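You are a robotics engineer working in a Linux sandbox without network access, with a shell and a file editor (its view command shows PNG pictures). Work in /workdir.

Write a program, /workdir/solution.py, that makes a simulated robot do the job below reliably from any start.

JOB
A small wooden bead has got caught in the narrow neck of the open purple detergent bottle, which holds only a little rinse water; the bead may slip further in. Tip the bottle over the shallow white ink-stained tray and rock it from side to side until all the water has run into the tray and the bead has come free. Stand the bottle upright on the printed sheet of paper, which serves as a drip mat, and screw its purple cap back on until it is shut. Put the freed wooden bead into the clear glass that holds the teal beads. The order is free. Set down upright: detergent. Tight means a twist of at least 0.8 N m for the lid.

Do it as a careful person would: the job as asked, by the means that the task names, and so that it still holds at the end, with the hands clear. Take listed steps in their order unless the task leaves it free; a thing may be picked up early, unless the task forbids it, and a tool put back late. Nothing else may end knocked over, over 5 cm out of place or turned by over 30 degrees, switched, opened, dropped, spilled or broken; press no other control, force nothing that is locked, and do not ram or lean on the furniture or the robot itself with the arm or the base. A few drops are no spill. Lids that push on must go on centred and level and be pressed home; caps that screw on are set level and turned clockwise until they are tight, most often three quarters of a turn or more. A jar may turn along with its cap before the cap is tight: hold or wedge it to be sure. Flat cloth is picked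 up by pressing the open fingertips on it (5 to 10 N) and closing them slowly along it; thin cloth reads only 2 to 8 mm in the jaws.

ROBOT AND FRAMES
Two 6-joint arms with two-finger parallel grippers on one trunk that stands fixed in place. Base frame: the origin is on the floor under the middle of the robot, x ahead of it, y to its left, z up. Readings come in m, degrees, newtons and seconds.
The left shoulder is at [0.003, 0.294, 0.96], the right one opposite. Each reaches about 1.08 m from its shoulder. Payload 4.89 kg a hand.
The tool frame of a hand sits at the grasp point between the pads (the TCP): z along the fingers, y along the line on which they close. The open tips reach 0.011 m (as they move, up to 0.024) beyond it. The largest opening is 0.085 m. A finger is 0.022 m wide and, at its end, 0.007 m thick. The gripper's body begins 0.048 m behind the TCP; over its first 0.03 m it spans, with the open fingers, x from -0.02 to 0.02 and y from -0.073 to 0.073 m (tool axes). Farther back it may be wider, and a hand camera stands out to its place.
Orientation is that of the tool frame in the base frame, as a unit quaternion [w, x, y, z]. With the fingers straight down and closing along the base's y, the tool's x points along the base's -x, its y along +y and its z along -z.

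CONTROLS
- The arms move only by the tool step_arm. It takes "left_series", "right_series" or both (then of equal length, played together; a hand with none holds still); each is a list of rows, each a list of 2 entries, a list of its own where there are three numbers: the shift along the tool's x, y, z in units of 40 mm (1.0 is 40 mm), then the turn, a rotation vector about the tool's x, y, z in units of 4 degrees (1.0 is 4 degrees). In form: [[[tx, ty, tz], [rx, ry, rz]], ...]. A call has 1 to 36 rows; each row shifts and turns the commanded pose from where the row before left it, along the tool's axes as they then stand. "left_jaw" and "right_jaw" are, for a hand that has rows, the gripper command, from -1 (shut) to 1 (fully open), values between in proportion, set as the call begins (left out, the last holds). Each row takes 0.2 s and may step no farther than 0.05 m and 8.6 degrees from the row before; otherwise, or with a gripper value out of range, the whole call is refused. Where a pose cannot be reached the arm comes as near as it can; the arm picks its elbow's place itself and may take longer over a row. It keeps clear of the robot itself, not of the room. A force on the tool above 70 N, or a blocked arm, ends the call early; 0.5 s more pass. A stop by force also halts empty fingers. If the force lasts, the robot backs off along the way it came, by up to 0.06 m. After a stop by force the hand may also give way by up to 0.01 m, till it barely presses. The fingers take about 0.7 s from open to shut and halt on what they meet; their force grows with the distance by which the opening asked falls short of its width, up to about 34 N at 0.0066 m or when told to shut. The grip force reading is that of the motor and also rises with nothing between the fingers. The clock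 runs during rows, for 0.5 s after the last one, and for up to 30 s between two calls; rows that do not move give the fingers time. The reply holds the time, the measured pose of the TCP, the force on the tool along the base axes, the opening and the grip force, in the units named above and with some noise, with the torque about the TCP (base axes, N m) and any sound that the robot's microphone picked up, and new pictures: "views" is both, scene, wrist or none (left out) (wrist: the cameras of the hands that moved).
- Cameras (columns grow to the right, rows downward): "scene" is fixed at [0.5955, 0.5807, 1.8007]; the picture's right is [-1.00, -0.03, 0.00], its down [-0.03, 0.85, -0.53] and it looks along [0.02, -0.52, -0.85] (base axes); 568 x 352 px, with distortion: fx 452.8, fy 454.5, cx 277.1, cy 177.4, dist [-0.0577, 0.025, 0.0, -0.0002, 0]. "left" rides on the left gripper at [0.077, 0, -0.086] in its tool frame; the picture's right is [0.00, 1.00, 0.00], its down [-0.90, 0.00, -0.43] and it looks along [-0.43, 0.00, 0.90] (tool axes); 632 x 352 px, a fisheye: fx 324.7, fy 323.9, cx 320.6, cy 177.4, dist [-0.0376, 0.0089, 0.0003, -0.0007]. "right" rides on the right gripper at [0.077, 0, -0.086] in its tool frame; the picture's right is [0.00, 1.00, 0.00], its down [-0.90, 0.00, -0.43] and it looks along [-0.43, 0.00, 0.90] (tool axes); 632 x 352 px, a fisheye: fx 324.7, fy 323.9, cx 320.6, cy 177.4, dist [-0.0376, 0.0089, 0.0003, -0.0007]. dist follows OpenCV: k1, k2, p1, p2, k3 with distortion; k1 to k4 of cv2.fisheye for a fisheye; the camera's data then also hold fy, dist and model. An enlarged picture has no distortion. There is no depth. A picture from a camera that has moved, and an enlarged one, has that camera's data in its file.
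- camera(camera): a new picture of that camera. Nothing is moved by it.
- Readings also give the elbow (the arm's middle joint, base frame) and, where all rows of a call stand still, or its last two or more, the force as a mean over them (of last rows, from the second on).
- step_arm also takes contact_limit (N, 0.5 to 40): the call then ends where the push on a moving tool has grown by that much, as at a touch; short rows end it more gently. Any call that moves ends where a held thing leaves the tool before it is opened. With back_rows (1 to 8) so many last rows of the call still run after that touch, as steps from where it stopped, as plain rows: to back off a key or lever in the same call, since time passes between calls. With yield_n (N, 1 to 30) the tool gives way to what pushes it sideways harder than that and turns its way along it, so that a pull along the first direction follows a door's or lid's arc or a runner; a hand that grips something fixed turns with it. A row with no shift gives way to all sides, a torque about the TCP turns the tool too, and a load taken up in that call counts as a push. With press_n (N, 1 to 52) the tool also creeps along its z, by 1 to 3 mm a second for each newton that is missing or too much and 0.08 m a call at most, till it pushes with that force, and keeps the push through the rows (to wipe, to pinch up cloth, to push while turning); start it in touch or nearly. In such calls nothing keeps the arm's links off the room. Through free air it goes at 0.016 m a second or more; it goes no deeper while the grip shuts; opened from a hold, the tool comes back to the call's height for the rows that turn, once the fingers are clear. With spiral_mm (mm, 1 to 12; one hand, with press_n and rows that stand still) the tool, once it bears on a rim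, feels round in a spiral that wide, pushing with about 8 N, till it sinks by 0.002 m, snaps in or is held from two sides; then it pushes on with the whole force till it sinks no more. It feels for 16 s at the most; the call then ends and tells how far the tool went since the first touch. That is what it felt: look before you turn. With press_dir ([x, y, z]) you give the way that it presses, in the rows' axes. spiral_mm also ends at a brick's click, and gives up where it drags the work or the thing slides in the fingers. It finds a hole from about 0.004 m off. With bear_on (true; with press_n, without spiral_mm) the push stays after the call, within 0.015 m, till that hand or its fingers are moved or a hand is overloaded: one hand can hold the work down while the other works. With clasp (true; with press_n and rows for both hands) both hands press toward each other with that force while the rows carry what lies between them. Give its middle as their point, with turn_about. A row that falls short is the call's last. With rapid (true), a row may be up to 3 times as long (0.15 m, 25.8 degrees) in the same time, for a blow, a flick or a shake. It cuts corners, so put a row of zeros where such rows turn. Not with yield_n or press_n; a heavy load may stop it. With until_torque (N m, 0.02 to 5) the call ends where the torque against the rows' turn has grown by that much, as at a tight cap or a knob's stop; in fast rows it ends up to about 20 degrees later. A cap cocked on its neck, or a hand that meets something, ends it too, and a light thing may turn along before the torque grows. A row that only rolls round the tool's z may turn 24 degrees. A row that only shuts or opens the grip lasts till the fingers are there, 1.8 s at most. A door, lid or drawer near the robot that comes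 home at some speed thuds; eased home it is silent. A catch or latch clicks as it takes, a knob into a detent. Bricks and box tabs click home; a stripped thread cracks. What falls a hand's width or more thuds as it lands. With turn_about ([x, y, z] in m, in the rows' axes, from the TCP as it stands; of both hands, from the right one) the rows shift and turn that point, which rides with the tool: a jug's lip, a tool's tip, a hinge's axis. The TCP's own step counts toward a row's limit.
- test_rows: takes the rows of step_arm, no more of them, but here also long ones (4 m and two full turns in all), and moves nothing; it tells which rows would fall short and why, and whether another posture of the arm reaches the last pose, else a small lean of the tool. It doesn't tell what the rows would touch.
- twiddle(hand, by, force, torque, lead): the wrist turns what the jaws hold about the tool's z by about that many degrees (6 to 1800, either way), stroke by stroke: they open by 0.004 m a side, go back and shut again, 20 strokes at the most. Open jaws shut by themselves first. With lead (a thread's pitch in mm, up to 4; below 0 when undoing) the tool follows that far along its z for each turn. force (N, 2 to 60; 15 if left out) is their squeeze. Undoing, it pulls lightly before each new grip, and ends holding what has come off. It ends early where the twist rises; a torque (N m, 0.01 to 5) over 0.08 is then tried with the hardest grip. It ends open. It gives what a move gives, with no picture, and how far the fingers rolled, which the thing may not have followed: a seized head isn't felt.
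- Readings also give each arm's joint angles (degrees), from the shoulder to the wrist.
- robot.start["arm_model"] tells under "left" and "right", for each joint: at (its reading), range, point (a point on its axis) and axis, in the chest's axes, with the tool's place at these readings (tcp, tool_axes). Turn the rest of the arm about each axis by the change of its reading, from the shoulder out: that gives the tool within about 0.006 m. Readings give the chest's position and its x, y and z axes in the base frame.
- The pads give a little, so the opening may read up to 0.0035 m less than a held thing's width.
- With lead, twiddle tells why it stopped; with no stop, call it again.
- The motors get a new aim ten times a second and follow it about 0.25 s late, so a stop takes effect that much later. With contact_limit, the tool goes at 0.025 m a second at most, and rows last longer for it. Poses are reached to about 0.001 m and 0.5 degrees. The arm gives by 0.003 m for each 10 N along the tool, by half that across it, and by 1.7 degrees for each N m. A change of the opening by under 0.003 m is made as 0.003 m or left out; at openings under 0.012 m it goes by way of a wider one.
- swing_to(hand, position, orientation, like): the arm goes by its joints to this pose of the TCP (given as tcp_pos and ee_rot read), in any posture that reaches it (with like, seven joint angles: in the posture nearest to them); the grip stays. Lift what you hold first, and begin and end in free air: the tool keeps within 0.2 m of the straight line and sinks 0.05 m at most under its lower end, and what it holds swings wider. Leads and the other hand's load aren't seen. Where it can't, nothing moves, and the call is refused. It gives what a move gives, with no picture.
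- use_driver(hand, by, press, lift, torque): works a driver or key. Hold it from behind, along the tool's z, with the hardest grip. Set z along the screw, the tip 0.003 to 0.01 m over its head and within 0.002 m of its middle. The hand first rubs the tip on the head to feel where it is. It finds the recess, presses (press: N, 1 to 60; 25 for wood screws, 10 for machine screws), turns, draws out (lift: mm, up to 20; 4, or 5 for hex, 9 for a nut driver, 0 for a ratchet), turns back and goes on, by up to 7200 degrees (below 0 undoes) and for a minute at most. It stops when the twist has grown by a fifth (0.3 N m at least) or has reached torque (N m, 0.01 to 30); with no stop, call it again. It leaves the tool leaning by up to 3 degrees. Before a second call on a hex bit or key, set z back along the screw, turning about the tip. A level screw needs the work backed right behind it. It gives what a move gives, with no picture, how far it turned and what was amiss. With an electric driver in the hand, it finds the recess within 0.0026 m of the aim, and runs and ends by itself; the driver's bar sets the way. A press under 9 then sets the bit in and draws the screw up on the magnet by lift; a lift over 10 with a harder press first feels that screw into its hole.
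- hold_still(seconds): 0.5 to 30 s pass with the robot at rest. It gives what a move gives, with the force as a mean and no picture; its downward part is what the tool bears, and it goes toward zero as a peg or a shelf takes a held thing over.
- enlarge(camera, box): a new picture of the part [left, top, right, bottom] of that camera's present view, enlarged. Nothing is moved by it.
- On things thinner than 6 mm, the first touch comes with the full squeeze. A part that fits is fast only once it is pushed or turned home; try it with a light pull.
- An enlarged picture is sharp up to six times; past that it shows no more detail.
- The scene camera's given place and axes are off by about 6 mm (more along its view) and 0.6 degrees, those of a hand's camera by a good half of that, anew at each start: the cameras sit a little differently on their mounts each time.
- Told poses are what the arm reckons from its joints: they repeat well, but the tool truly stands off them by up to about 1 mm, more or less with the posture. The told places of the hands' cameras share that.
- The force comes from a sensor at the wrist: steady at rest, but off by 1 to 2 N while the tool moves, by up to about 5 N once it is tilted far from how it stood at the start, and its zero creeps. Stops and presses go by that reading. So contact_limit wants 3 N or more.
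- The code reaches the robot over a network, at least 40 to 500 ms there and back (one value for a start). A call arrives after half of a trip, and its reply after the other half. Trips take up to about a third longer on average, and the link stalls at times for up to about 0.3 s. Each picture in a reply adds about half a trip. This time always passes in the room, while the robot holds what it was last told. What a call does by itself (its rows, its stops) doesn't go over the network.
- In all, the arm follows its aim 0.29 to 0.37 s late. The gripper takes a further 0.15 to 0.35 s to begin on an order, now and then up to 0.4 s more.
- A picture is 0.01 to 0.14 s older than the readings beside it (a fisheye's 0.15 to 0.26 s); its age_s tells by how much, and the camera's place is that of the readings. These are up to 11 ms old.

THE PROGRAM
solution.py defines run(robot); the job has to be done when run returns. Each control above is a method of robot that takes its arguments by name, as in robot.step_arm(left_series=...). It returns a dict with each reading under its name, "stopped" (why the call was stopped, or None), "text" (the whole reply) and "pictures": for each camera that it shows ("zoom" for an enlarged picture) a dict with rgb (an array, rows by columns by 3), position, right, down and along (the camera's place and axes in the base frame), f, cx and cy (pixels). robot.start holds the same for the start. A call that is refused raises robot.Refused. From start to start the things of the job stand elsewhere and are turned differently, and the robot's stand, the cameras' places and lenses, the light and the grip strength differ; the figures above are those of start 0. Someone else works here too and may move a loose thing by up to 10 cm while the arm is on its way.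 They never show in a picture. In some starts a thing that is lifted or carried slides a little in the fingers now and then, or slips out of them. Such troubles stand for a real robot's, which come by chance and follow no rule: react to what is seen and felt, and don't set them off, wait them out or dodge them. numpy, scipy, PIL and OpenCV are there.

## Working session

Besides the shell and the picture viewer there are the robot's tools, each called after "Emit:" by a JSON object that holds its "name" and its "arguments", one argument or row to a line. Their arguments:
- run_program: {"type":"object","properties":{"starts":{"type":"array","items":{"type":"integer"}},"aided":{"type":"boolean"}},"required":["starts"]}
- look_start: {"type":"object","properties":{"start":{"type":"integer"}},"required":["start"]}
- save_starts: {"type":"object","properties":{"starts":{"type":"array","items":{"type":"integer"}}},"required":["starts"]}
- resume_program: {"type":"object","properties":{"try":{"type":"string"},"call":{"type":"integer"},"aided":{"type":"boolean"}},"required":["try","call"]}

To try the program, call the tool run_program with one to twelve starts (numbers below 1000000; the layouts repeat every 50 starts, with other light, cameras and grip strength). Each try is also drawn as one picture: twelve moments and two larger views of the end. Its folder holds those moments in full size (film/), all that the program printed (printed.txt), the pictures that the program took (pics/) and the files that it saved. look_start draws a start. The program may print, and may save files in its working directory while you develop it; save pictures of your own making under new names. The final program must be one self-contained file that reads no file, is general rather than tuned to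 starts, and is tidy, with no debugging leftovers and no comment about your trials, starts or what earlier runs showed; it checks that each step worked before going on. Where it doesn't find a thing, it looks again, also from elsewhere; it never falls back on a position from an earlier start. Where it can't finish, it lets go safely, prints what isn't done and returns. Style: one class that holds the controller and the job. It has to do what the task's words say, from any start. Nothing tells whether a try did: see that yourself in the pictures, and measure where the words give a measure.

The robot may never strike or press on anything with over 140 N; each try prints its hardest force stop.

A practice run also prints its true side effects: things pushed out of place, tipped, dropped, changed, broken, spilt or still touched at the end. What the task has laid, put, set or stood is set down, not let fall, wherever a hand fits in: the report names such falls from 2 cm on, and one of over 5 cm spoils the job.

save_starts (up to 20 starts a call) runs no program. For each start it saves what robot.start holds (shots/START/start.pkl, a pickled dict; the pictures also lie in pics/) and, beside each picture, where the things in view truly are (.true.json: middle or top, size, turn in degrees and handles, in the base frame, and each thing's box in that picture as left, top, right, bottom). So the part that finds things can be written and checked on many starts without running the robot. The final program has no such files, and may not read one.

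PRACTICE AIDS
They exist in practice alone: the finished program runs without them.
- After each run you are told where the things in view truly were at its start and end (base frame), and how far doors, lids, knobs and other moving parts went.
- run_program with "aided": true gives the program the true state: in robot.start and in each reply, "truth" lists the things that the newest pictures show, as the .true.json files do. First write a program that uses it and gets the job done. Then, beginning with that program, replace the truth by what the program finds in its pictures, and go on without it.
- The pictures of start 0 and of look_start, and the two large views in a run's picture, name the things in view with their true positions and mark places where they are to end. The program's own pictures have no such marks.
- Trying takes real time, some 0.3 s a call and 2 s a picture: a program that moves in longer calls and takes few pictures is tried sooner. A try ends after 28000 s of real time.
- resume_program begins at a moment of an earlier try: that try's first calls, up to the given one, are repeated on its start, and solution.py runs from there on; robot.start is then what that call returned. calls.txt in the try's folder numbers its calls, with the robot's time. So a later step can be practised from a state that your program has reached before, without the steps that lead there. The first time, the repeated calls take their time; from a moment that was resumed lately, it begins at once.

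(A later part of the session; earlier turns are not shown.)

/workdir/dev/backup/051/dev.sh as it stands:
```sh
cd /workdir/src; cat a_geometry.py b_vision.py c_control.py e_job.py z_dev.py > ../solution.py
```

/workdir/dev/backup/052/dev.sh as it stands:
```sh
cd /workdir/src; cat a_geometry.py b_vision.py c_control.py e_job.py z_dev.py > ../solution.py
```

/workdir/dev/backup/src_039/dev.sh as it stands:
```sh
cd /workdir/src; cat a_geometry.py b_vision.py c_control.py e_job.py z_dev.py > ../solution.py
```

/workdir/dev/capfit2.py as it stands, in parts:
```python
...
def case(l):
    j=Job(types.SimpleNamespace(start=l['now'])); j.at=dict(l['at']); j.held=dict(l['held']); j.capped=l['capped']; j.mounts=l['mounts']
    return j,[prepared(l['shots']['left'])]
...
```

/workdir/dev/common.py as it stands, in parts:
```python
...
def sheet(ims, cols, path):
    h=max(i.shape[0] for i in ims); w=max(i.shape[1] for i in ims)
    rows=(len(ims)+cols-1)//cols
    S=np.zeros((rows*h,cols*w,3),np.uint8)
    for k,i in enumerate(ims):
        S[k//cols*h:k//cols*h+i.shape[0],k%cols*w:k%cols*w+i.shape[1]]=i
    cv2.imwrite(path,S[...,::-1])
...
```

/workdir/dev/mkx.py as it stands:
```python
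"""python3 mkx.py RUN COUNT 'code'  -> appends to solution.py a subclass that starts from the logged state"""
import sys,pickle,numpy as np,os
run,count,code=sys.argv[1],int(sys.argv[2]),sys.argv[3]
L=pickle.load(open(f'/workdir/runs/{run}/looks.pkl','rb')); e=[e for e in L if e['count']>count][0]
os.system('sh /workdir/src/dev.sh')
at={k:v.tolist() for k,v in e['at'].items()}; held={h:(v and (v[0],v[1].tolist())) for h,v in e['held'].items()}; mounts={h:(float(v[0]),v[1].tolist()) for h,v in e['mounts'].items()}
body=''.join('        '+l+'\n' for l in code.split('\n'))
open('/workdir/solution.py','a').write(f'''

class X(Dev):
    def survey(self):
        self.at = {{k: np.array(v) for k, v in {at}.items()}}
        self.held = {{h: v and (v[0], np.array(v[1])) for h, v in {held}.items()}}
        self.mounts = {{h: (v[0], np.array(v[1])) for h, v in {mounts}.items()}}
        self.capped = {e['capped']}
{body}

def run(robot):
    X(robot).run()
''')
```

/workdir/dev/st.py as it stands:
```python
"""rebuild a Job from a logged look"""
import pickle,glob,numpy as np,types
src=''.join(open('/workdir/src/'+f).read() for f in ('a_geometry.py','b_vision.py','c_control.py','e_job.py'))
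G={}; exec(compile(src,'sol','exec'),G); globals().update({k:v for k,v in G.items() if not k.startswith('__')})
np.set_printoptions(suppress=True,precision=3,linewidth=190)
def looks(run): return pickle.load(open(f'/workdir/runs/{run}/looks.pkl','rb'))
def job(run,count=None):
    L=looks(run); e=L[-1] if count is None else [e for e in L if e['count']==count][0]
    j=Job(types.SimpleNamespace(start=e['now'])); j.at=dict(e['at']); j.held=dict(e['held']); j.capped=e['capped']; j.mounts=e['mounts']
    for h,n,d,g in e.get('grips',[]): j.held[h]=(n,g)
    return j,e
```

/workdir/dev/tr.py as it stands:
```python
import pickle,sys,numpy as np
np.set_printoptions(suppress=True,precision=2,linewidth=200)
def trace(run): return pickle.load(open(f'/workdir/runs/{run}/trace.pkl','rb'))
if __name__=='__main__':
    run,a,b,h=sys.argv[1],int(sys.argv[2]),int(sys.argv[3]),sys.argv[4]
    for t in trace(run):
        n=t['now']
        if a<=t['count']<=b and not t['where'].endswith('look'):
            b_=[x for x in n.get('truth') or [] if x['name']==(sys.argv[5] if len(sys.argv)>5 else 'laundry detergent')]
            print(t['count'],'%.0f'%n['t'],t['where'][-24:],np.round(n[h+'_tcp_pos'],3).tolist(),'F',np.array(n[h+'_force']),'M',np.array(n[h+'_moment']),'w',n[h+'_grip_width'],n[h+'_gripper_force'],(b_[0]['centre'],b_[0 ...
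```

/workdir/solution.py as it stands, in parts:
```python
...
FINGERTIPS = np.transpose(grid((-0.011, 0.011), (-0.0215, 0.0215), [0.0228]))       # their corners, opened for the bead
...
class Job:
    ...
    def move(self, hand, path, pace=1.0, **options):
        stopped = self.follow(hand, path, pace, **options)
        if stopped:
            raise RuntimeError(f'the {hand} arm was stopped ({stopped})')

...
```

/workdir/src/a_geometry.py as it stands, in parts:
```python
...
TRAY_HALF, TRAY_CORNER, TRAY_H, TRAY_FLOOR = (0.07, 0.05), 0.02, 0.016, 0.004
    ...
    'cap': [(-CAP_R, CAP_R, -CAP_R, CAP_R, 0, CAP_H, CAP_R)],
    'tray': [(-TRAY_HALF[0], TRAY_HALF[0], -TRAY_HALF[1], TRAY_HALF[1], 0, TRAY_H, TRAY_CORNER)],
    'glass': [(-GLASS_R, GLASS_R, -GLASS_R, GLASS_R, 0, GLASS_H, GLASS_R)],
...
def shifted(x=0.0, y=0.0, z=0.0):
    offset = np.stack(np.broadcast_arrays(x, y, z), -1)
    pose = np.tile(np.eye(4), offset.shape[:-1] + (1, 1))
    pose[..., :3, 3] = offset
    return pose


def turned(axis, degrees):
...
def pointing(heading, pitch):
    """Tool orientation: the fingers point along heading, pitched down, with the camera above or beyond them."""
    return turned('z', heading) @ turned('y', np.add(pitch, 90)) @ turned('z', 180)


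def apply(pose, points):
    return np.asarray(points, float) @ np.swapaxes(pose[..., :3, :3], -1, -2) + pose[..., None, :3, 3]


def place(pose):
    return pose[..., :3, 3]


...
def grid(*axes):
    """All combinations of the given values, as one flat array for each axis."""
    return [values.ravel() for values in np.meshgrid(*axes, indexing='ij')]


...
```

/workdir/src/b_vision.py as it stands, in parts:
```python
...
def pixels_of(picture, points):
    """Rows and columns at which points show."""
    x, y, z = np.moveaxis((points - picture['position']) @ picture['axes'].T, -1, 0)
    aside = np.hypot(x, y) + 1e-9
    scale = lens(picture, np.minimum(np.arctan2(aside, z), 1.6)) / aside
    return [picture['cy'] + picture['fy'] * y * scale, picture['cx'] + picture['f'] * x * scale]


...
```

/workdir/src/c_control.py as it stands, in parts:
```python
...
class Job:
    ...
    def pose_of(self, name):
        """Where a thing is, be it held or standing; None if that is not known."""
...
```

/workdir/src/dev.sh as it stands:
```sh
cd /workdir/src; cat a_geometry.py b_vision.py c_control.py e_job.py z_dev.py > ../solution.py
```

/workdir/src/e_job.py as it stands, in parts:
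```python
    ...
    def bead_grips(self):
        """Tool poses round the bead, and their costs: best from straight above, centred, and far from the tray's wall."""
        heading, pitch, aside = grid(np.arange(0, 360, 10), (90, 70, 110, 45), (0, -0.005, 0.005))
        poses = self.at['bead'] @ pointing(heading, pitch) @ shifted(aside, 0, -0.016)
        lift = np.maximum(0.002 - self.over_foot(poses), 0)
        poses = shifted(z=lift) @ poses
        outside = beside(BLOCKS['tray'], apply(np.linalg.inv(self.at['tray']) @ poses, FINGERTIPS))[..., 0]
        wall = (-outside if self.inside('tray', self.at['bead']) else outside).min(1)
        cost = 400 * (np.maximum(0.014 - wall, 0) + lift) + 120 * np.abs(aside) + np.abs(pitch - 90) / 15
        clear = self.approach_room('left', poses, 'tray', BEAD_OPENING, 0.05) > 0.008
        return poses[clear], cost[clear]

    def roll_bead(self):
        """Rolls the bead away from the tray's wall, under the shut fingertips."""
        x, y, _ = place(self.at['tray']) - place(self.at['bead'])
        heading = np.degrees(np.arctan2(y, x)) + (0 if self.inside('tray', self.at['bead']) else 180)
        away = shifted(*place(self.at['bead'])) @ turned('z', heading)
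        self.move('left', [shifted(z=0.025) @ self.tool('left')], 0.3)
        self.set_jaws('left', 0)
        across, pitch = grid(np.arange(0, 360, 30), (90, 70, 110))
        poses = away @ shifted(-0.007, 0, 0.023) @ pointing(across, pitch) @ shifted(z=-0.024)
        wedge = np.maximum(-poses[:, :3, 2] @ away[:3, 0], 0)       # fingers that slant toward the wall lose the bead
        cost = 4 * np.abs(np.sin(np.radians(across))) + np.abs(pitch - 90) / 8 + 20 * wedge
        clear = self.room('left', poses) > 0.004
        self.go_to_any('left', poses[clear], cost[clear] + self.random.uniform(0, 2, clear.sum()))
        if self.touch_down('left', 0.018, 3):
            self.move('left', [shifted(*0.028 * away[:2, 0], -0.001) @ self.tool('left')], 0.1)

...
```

View /workdir/view/a.png

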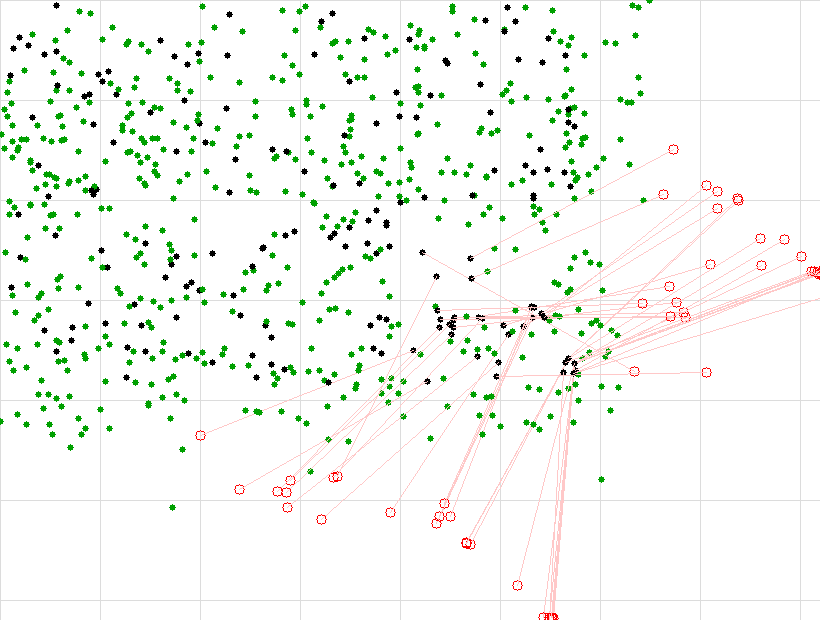

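```bash
cd /workdir/dev; export OMP_NUM_THREADS=1 OPENBLAS_NUM_THREADS=1; cat > sub.py <<'E'
def sub(f,pairs):
    p='/workdir/'+f; s=open(p).read()
    for a,b in pairs:
        assert s.count(a)==1,(f,a,s.count(a))
        s=s.replace(a,b)
    open(p,'w').write(s)
E
python3 - <<'E'
from sub import sub
sub('src/a_geometry.py',[("'tray': [(-TRAY_HALF[0], TRAY_HALF[0], -TRAY_HALF[1], TRAY_HALF[1], 0, TRAY_H, TRAY_CORNER)],","'tray': [(-TRAY_HALF[0], TRAY_HALF[0], -TRAY_HALF[1], TRAY_HALF[1], 0, TRAY_H, 0.012)],")])
sub('src/e_job.py',[
("""        heading, pitch, aside = grid(np.arange(0, 360, 10), (90, 70, 110, 45), (0, -0.005, 0.005))
        poses = self.at['bead'] @ pointing(heading, pitch) @ shifted(aside, 0, -0.016)
""","""        heading, pitch, x, y = grid(np.arange(0, 360, 10), (90, 70, 110, 45), (0, -0.005, 0.005), (0, -0.004, 0.004))
        poses = self.at['bead'] @ pointing(heading, pitch) @ shifted(x, y, -0.016)
"""),
("""        cost = 400 * (np.maximum(0.014 - wall, 0) + lift) + 120 * np.abs(aside) + np.abs(pitch - 90) / 15
""","""        cost = (400 * (np.maximum(0.014 - wall, 0) + 2 * np.maximum(0.009 - wall, 0) + lift)
                + 120 * np.abs(x) + 500 * np.abs(y) + np.abs(pitch - 90) / 15)
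"""),
("turned('z', heading)\n        self.move('left', [shifted(z=0.025)","turned('z', heading + self.random.uniform(-30, 30))\n        self.move('left', [shifted(z=0.025)"),
("shifted(*0.028 * away[:2, 0], -0.001)","shifted(*0.028 * away[:2, 0], -0.0004)"),
])
E
python3 - <<'E'
from st import *
for run,c in (('051_start168',119),('051_start166',134),('051_start157',135),('052_start177',133)):
    L=looks(run); e=[e for e in L if e['count']>c][0]
    j,_=job(run,e['count'])
    poses,cost=j.bead_grips(); k=np.argsort(cost)[:2]
    print(run,place(np.linalg.inv(j.at['tray'])@j.at['bead']))
    for i in k: print('  ',cost[i].round(1),(apply(np.linalg.inv(j.at['tray'])@poses[i],FINGERTIPS)[:,:2]*1000).round().tolist(),poses[i][2,2].round(2))
E
python3 mkx.py 051_start168 114 "self.empty_bottle = self.cap_bottle = self.stand_on_paper = lambda: None
self.move_bead()
self.clear_hands()
raise SystemExit"; tail -14 ../solution.py | cut -c1-100
```

```text
051_start168 [0.045 0.032 0.013]
   7.0 [[63.0, 37.0], [20.0, 41.0], [61.0, 15.0], [18.0, 19.0]] -1.0
   7.0 [[18.0, 19.0], [61.0, 15.0], [20.0, 41.0], [63.0, 37.0]] -1.0
051_start166 [0.047 0.037 0.013]
   10.6 [[20.0, 24.0], [63.0, 20.0], [22.0, 46.0], [65.0, 41.0]] -1.0
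   10.6 [[65.0, 41.0], [22.0, 46.0], [63.0, 20.0], [20.0, 24.0]] -1.0
051_start157 [-0.058 -0.036  0.013]
   25.3 [[-73.0, -15.0], [-60.0, -55.0], [-54.0, -8.0], [-40.0, -49.0]] -0.94
   26.4 [[-77.0, -24.0], [-51.0, -58.0], [-61.0, -12.0], [-34.0, -45.0]] -0.94
052_start177 [ 0.054 -0.033  0.013]
   16.6 [[60.0, -51.0], [61.0, -8.0], [38.0, -50.0], [39.0, -7.0]] -1.0
   17.3 [[56.0, -52.0], [65.0, -9.0], [35.0, -47.0], [44.0, -5.0]] -1.0
class X(Dev):
    def survey(self):
        self.at = {k: np.array(v) for k, v in {'robot': [[1.0, 0.0, 0.0, 0.0], [0.0, 1.0, 0.0, 0.0],
        self.held = {h: v and (v[0], np.array(v[1])) for h, v in {'left': None, 'right': None}.items
        self.mounts = {h: (v[0], np.array(v[1])) for h, v in {'left': (0.8206852078437805, [0.000953
        self.capped = True
        self.empty_bottle = self.cap_bottle = self.stand_on_paper = lambda: None
        self.move_bead()
        self.clear_hands()
        raise SystemExit


def run(robot):
    X(robot).run()
```

```bash
cd /workdir/dev; cat > mkb.sh <<'E'
#!/bin/sh
# resume experiment that only does the bead: sh mkb.sh RUN COUNT
cd /workdir/dev; python3 mkx.py $1 $2 "pass"
cat >> /workdir/solution.py <<'F'

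X.empty_bottle = X.cap_bottle = X.stand_on_paper = lambda self: None
F
E
sh mkb.sh 051_start168 114; tail -5 ../solution.py; grep -n "^114 \|^115 " ../runs/051_start168/calls.txt
```

```text
def run(robot):
    X(robot).run()

X.empty_bottle = X.cap_bottle = X.stand_on_paper = lambda self: None
114:114 330.2 s step_arm
115:115 335.4 s step_arm
```

Emit:
{"name": "resume_program", "arguments": {
  "try": "051_start168",
  "call": 114,
  "aided": true
}}

```text
start 168: the program ran to its end; ended at 379 s after 22 calls; force stops 0; side effects: none; picture: runs/053_start168/film.png
truly, at the start (base frame, m): laundry detergent middle [0.931, 0.069, 0.881], turned -126.0 degrees; mixing tray middle [0.581, 0.11, 0.748], turned -165.0 degrees; paper sheet middle [1.011, -0.212, 0.74], its own corners [[0.835, -0.222, 0.74], [0.977, -0.385, 0.74], [1.187, -0.202, 0.74], [1.046, -0.039, 0.74]], 100% lying open; wooden bead middle [0.936, 0.077, 0.99], turned 144.0 degrees; bead jar middle [0.473, 0.262, 0.786], turned 155.0 degrees
truly, at the end (base frame, m): laundry detergent middle [1.013, -0.207, 0.882], turned -136.0 degrees; mixing tray middle [0.581, 0.11, 0.748], turned -165.0 degrees; paper sheet middle [1.012, -0.212, 0.74], its own corners [[0.836, -0.222, 0.74], [0.977, -0.385, 0.74], [1.188, -0.202, 0.74], [1.046, -0.039, 0.74]], 100% lying open; wooden bead middle [0.47, 0.269, 0.766], turned -7.0 degrees; bead jar middle [0.473, 0.262, 0.786], turned 155.0 degrees
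truly, parts that move: paper suitcase lid turns from 0 (shut) to 100 (open) degrees: -0 at the start, -0 to -0 on the way, -0 at the end
```

```bash
cd /workdir/dev; cat ../runs/053_start168/dev.txt; sh mkb.sh 051_start166 129
```

```text
[11 354s] pinch True [44. 34.] over 10.0 w 0.016 pitch 90
[20 373s] clear_hands
```

Emit:
{"name": "resume_program", "arguments": {
  "try": "051_start166",
  "call": 129,
  "aided": true
}}

```text
start 166: the program ran to its end; ended at 378 s after 22 calls; force stops 0; side effects: none; picture: runs/054_start166/film.png
truly, at the start (base frame, m): laundry detergent middle [0.804, -0.118, 0.881], turned 110.0 degrees; mixing tray middle [0.728, 0.14, 0.748], turned 127.0 degrees; paper sheet middle [1.011, -0.212, 0.74], its own corners [[0.835, -0.222, 0.74], [0.977, -0.385, 0.74], [1.187, -0.202, 0.74], [1.046, -0.039, 0.74]], 100% lying open; wooden bead middle [0.807, -0.127, 0.99], turned 20.0 degrees; bead jar middle [0.646, 0.333, 0.786], turned 20.0 degrees
truly, at the end (base frame, m): laundry detergent middle [1.018, -0.218, 0.882], turned -142.0 degrees; mixing tray middle [0.727, 0.14, 0.748], turned 127.0 degrees; paper sheet middle [1.011, -0.212, 0.74], its own corners [[0.835, -0.221, 0.74], [0.976, -0.385, 0.74], [1.187, -0.203, 0.74], [1.046, -0.039, 0.74]], 100% lying open; wooden bead middle [0.636, 0.323, 0.767], turned -102.0 degrees; bead jar middle [0.646, 0.333, 0.786], turned 20.0 degrees
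truly, parts that move: paper suitcase lid turns from 0 (shut) to 100 (open) degrees: -0 at the start, -0 to -0 on the way, -0 at the end
```

```bash
cd /workdir/dev; cat ../runs/054_start166/dev.txt; export OMP_NUM_THREADS=1; cat > mouth.py <<'E'
from capfit2 import *
from common import sheet
ims=[]
sel=[x for x in items if x[0][:3] in ('042','051')][:24]
for r,l in sel:
    j,p=case(l); p=p[0]
    a,b=pixels_of(p,apply(j.pose_of('bottle'),[(0,0,.25)])); a,b=int(a[0]),int(b[0])
    im=cv2.resize(p['rgb'][a-45:a+35,b-55:b+55],None,fx=2.2,fy=2.2,interpolation=cv2.INTER_CUBIC); im=np.clip(im*1.8,0,255).astype(np.uint8)
    cv2.putText(im,r,(3,14),0,.45,(255,255,0)); ims.append(im)
sheet(ims,6,'/workdir/view/a.png')
E
python3 mouth.py
```

```text
[11 354s] pinch True [49. 37.] over 9.9 w 0.0159 pitch 90
[20 373s] clear_hands
```

View /workdir/view/a.png

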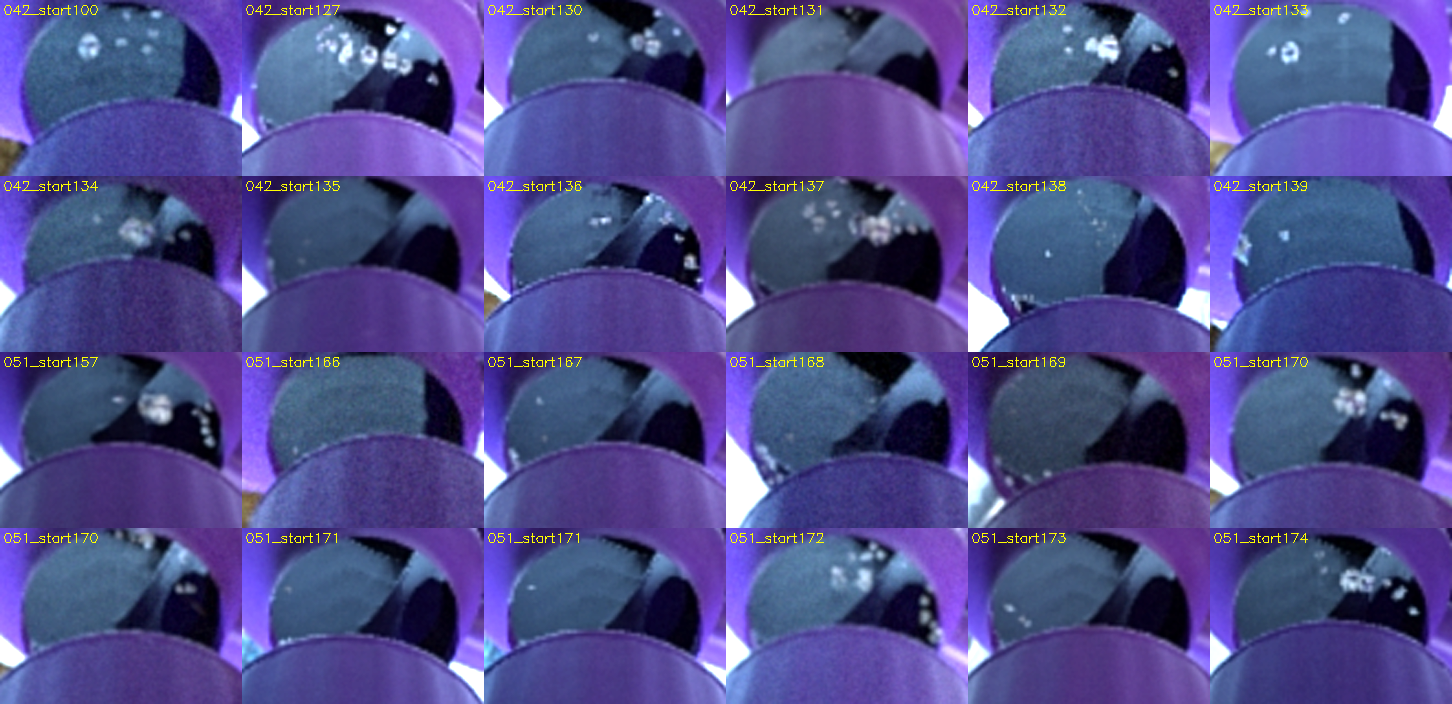

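```bash
cd /workdir; ls -d runs/02[5-9]*; for d in runs/028* runs/029*; do echo == $d; ls $d | tr '\n' ' '; cat $d/printed.txt | head -8 | cut -c1-200; done; ls dev/*.py | tr '\n' ' '; cd dev; python3 - <<'E'
from tr import trace
for t in trace('052_start176'):
    if 36<=t['count']<=70: print(t['count'],round(t['now']['t']),t['where'][-40:],t['now']['right_force'])
E
```

```text
runs/025_start34
runs/025_start36
runs/025_start8
runs/026_start34
runs/026_start36
runs/026_start5
runs/026_start8
runs/027_start36
runs/027_start5
runs/027_start8
runs/028_start36
runs/028_start5
runs/028_start8
runs/029_start36
runs/029_start5
runs/029_start8
== runs/028_start36
calls.txt film film.png pics printed.txt solution.py == runs/028_start5
calls.txt film film.png pics printed.txt solution.py == runs/028_start8
calls.txt film film.png pics printed.txt solution.py == runs/029_start36
calls.txt film film.png pics printed.txt solution.py == runs/029_start5
calls.txt film film.png pics printed.txt solution.py == runs/029_start8
calls.txt film film.png pics printed.txt solution.py dev/aided_full.py dev/bz.py dev/cache.py dev/capfit.py dev/capfit2.py dev/capfit3.py dev/capfit4.py dev/capfit5.py dev/capfit6.py dev/capfit7.py dev/common.py dev/cx.py dev/cy.py dev/d1.py dev/d10.py dev/d11.py dev/d2.py dev/d3.py dev/d4.py dev/d5.py dev/d6.py dev/d7.py dev/d8.py dev/d9.py dev/data.py dev/dbg.py dev/dk.py dev/e1.py dev/e10.py dev/e11.py dev/e2.py dev/e3.py dev/e4.py dev/e5.py dev/e6.py dev/e7.py dev/e8.py dev/e9.py dev/eb.py dev/ed.py dev/ep.py dev/ep2.py dev/ep3.py dev/ep4.py dev/ep5.py dev/ev1.py dev/ev10.py dev/ev11.py dev/ev12.py dev/ev13.py dev/ev14.py dev/ev15.py dev/ev16.py dev/ev2.py dev/ev3.py dev/ev4.py dev/ev5.py dev/ev6.py dev/ev7.py dev/ev8.py dev/ev9.py dev/expo.py dev/fake.py dev/fall.py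 dev/fitmodel.py dev/fitmodel2.py dev/furn.py dev/g1.py dev/g10.py dev/g101.py dev/g2.py dev/g3.py dev/g4.py dev/g5.py dev/g6.py dev/g7.py dev/g8.py dev/g9.py dev/gev.py dev/gev2.py dev/gev3.py dev/gev4.py dev/gev5.py dev/gset.py dev/lib.py dev/lie.py dev/lie2.py dev/lk.py dev/mkset.py dev/mkx.py dev/mouth.py dev/ov.py dev/p1.py dev/p2.py dev/p3.py dev/p4.py dev/p5.py dev/pinches.py dev/prof.py dev/replay.py dev/rolls.py dev/s1.py dev/sagx.py dev/smoke.py dev/st.py dev/stress.py dev/sub.py dev/t1.py dev/t2.py dev/t3.py dev/tr.py dev/tri.py dev/v1.py dev/v2.py dev/v3.py dev/v4.py dev/v5.py dev/v6.py dev/v7.py dev/v8.py dev/v9.py dev/vis.py dev/x1.py dev/x_cap.py dev/x_fall.py dev/x_grip.py dev/x_rest.py dev/x_rest2.py dev/x_rest3.py Traceback (most recent call last):
  File "<stdin>", line 3, in <module>
KeyError: 't'
```

```bash
cd /workdir; ls src dev runs | head -150; cat src/final.sh src/dev.sh
```

```text
dev:
aided_full.py
backup
bz.py
cache.pkl
cache.py
capfit.py
capfit2.py
capfit3.py
capfit4.py
capfit5.py
capfit6.py
capfit7.py
common.py
cx.py
cy.py
d1.py
d10.py
d11.py
d2.py
d3.py
d4.py
d5.py
d6.py
d7.py
d8.py
d9.py
data.py
dbg.py
dk.py
e1.py
e10.py
e11.py
e2.py
e3.py
e4.py
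e5.py
e6.py
e7.py
e8.py
e9.py
eb.py
ed.py
ep.py
ep2.py
ep3.py
ep4.py
ep5.py
ev1.py
ev10.py
ev11.py
ev12.py
ev13.py
ev14.py
ev15.py
ev16.py
ev2.py
ev3.py
ev4.py
ev5.py
ev6.py
ev7.py
ev8.py
ev9.py
expo.py
fake.py
fall.py
fitmodel.py
fitmodel2.py
fk.sh
furn.py
g1.py
g10.py
g101.py
g2.py
g3.py
g4.py
g5.py
g6.py
g7.py
g8.py
g9.py
gev.py
gev2.py
gev3.py
gev4.py
gev5.py
grips.pkl
gset.pkl
gset.py
lib.py
lie.py
lie2.py
lk.py
mkb.sh
mkset.py
mkx.py
model.pkl
mouth.py
ov.py
p1.py
p2.py
p3.py
p4.py
p5.py
paper.pkl
pinches.py
prof.py
rep.sh
rep2.sh
replay.py
rolls.py
s1.py
sagx.py
sagx.sh
smoke.py
src_aided_backup
st.py
stress.py
sub.py
t1.py
t2.py
t3.py
tr.py
tri.py
two.sh
v1.py
v2.py
v3.py
v4.py
v5.py
v6.py
v7.py
v8.py
v9.py
vis.py
x1.py
x_cap.py
x_fall.py
x_grip.py
x_rest.py
x_rest2.py
x_rest3.py

runs:
003_start5
004_start5
005_start5
006_start5
007_start5
cd /workdir/src; cat a_geometry.py b_vision.py c_control.py e_job.py > ../solution.py
cd /workdir/src; cat a_geometry.py b_vision.py c_control.py e_job.py z_dev.py > ../solution.py
```

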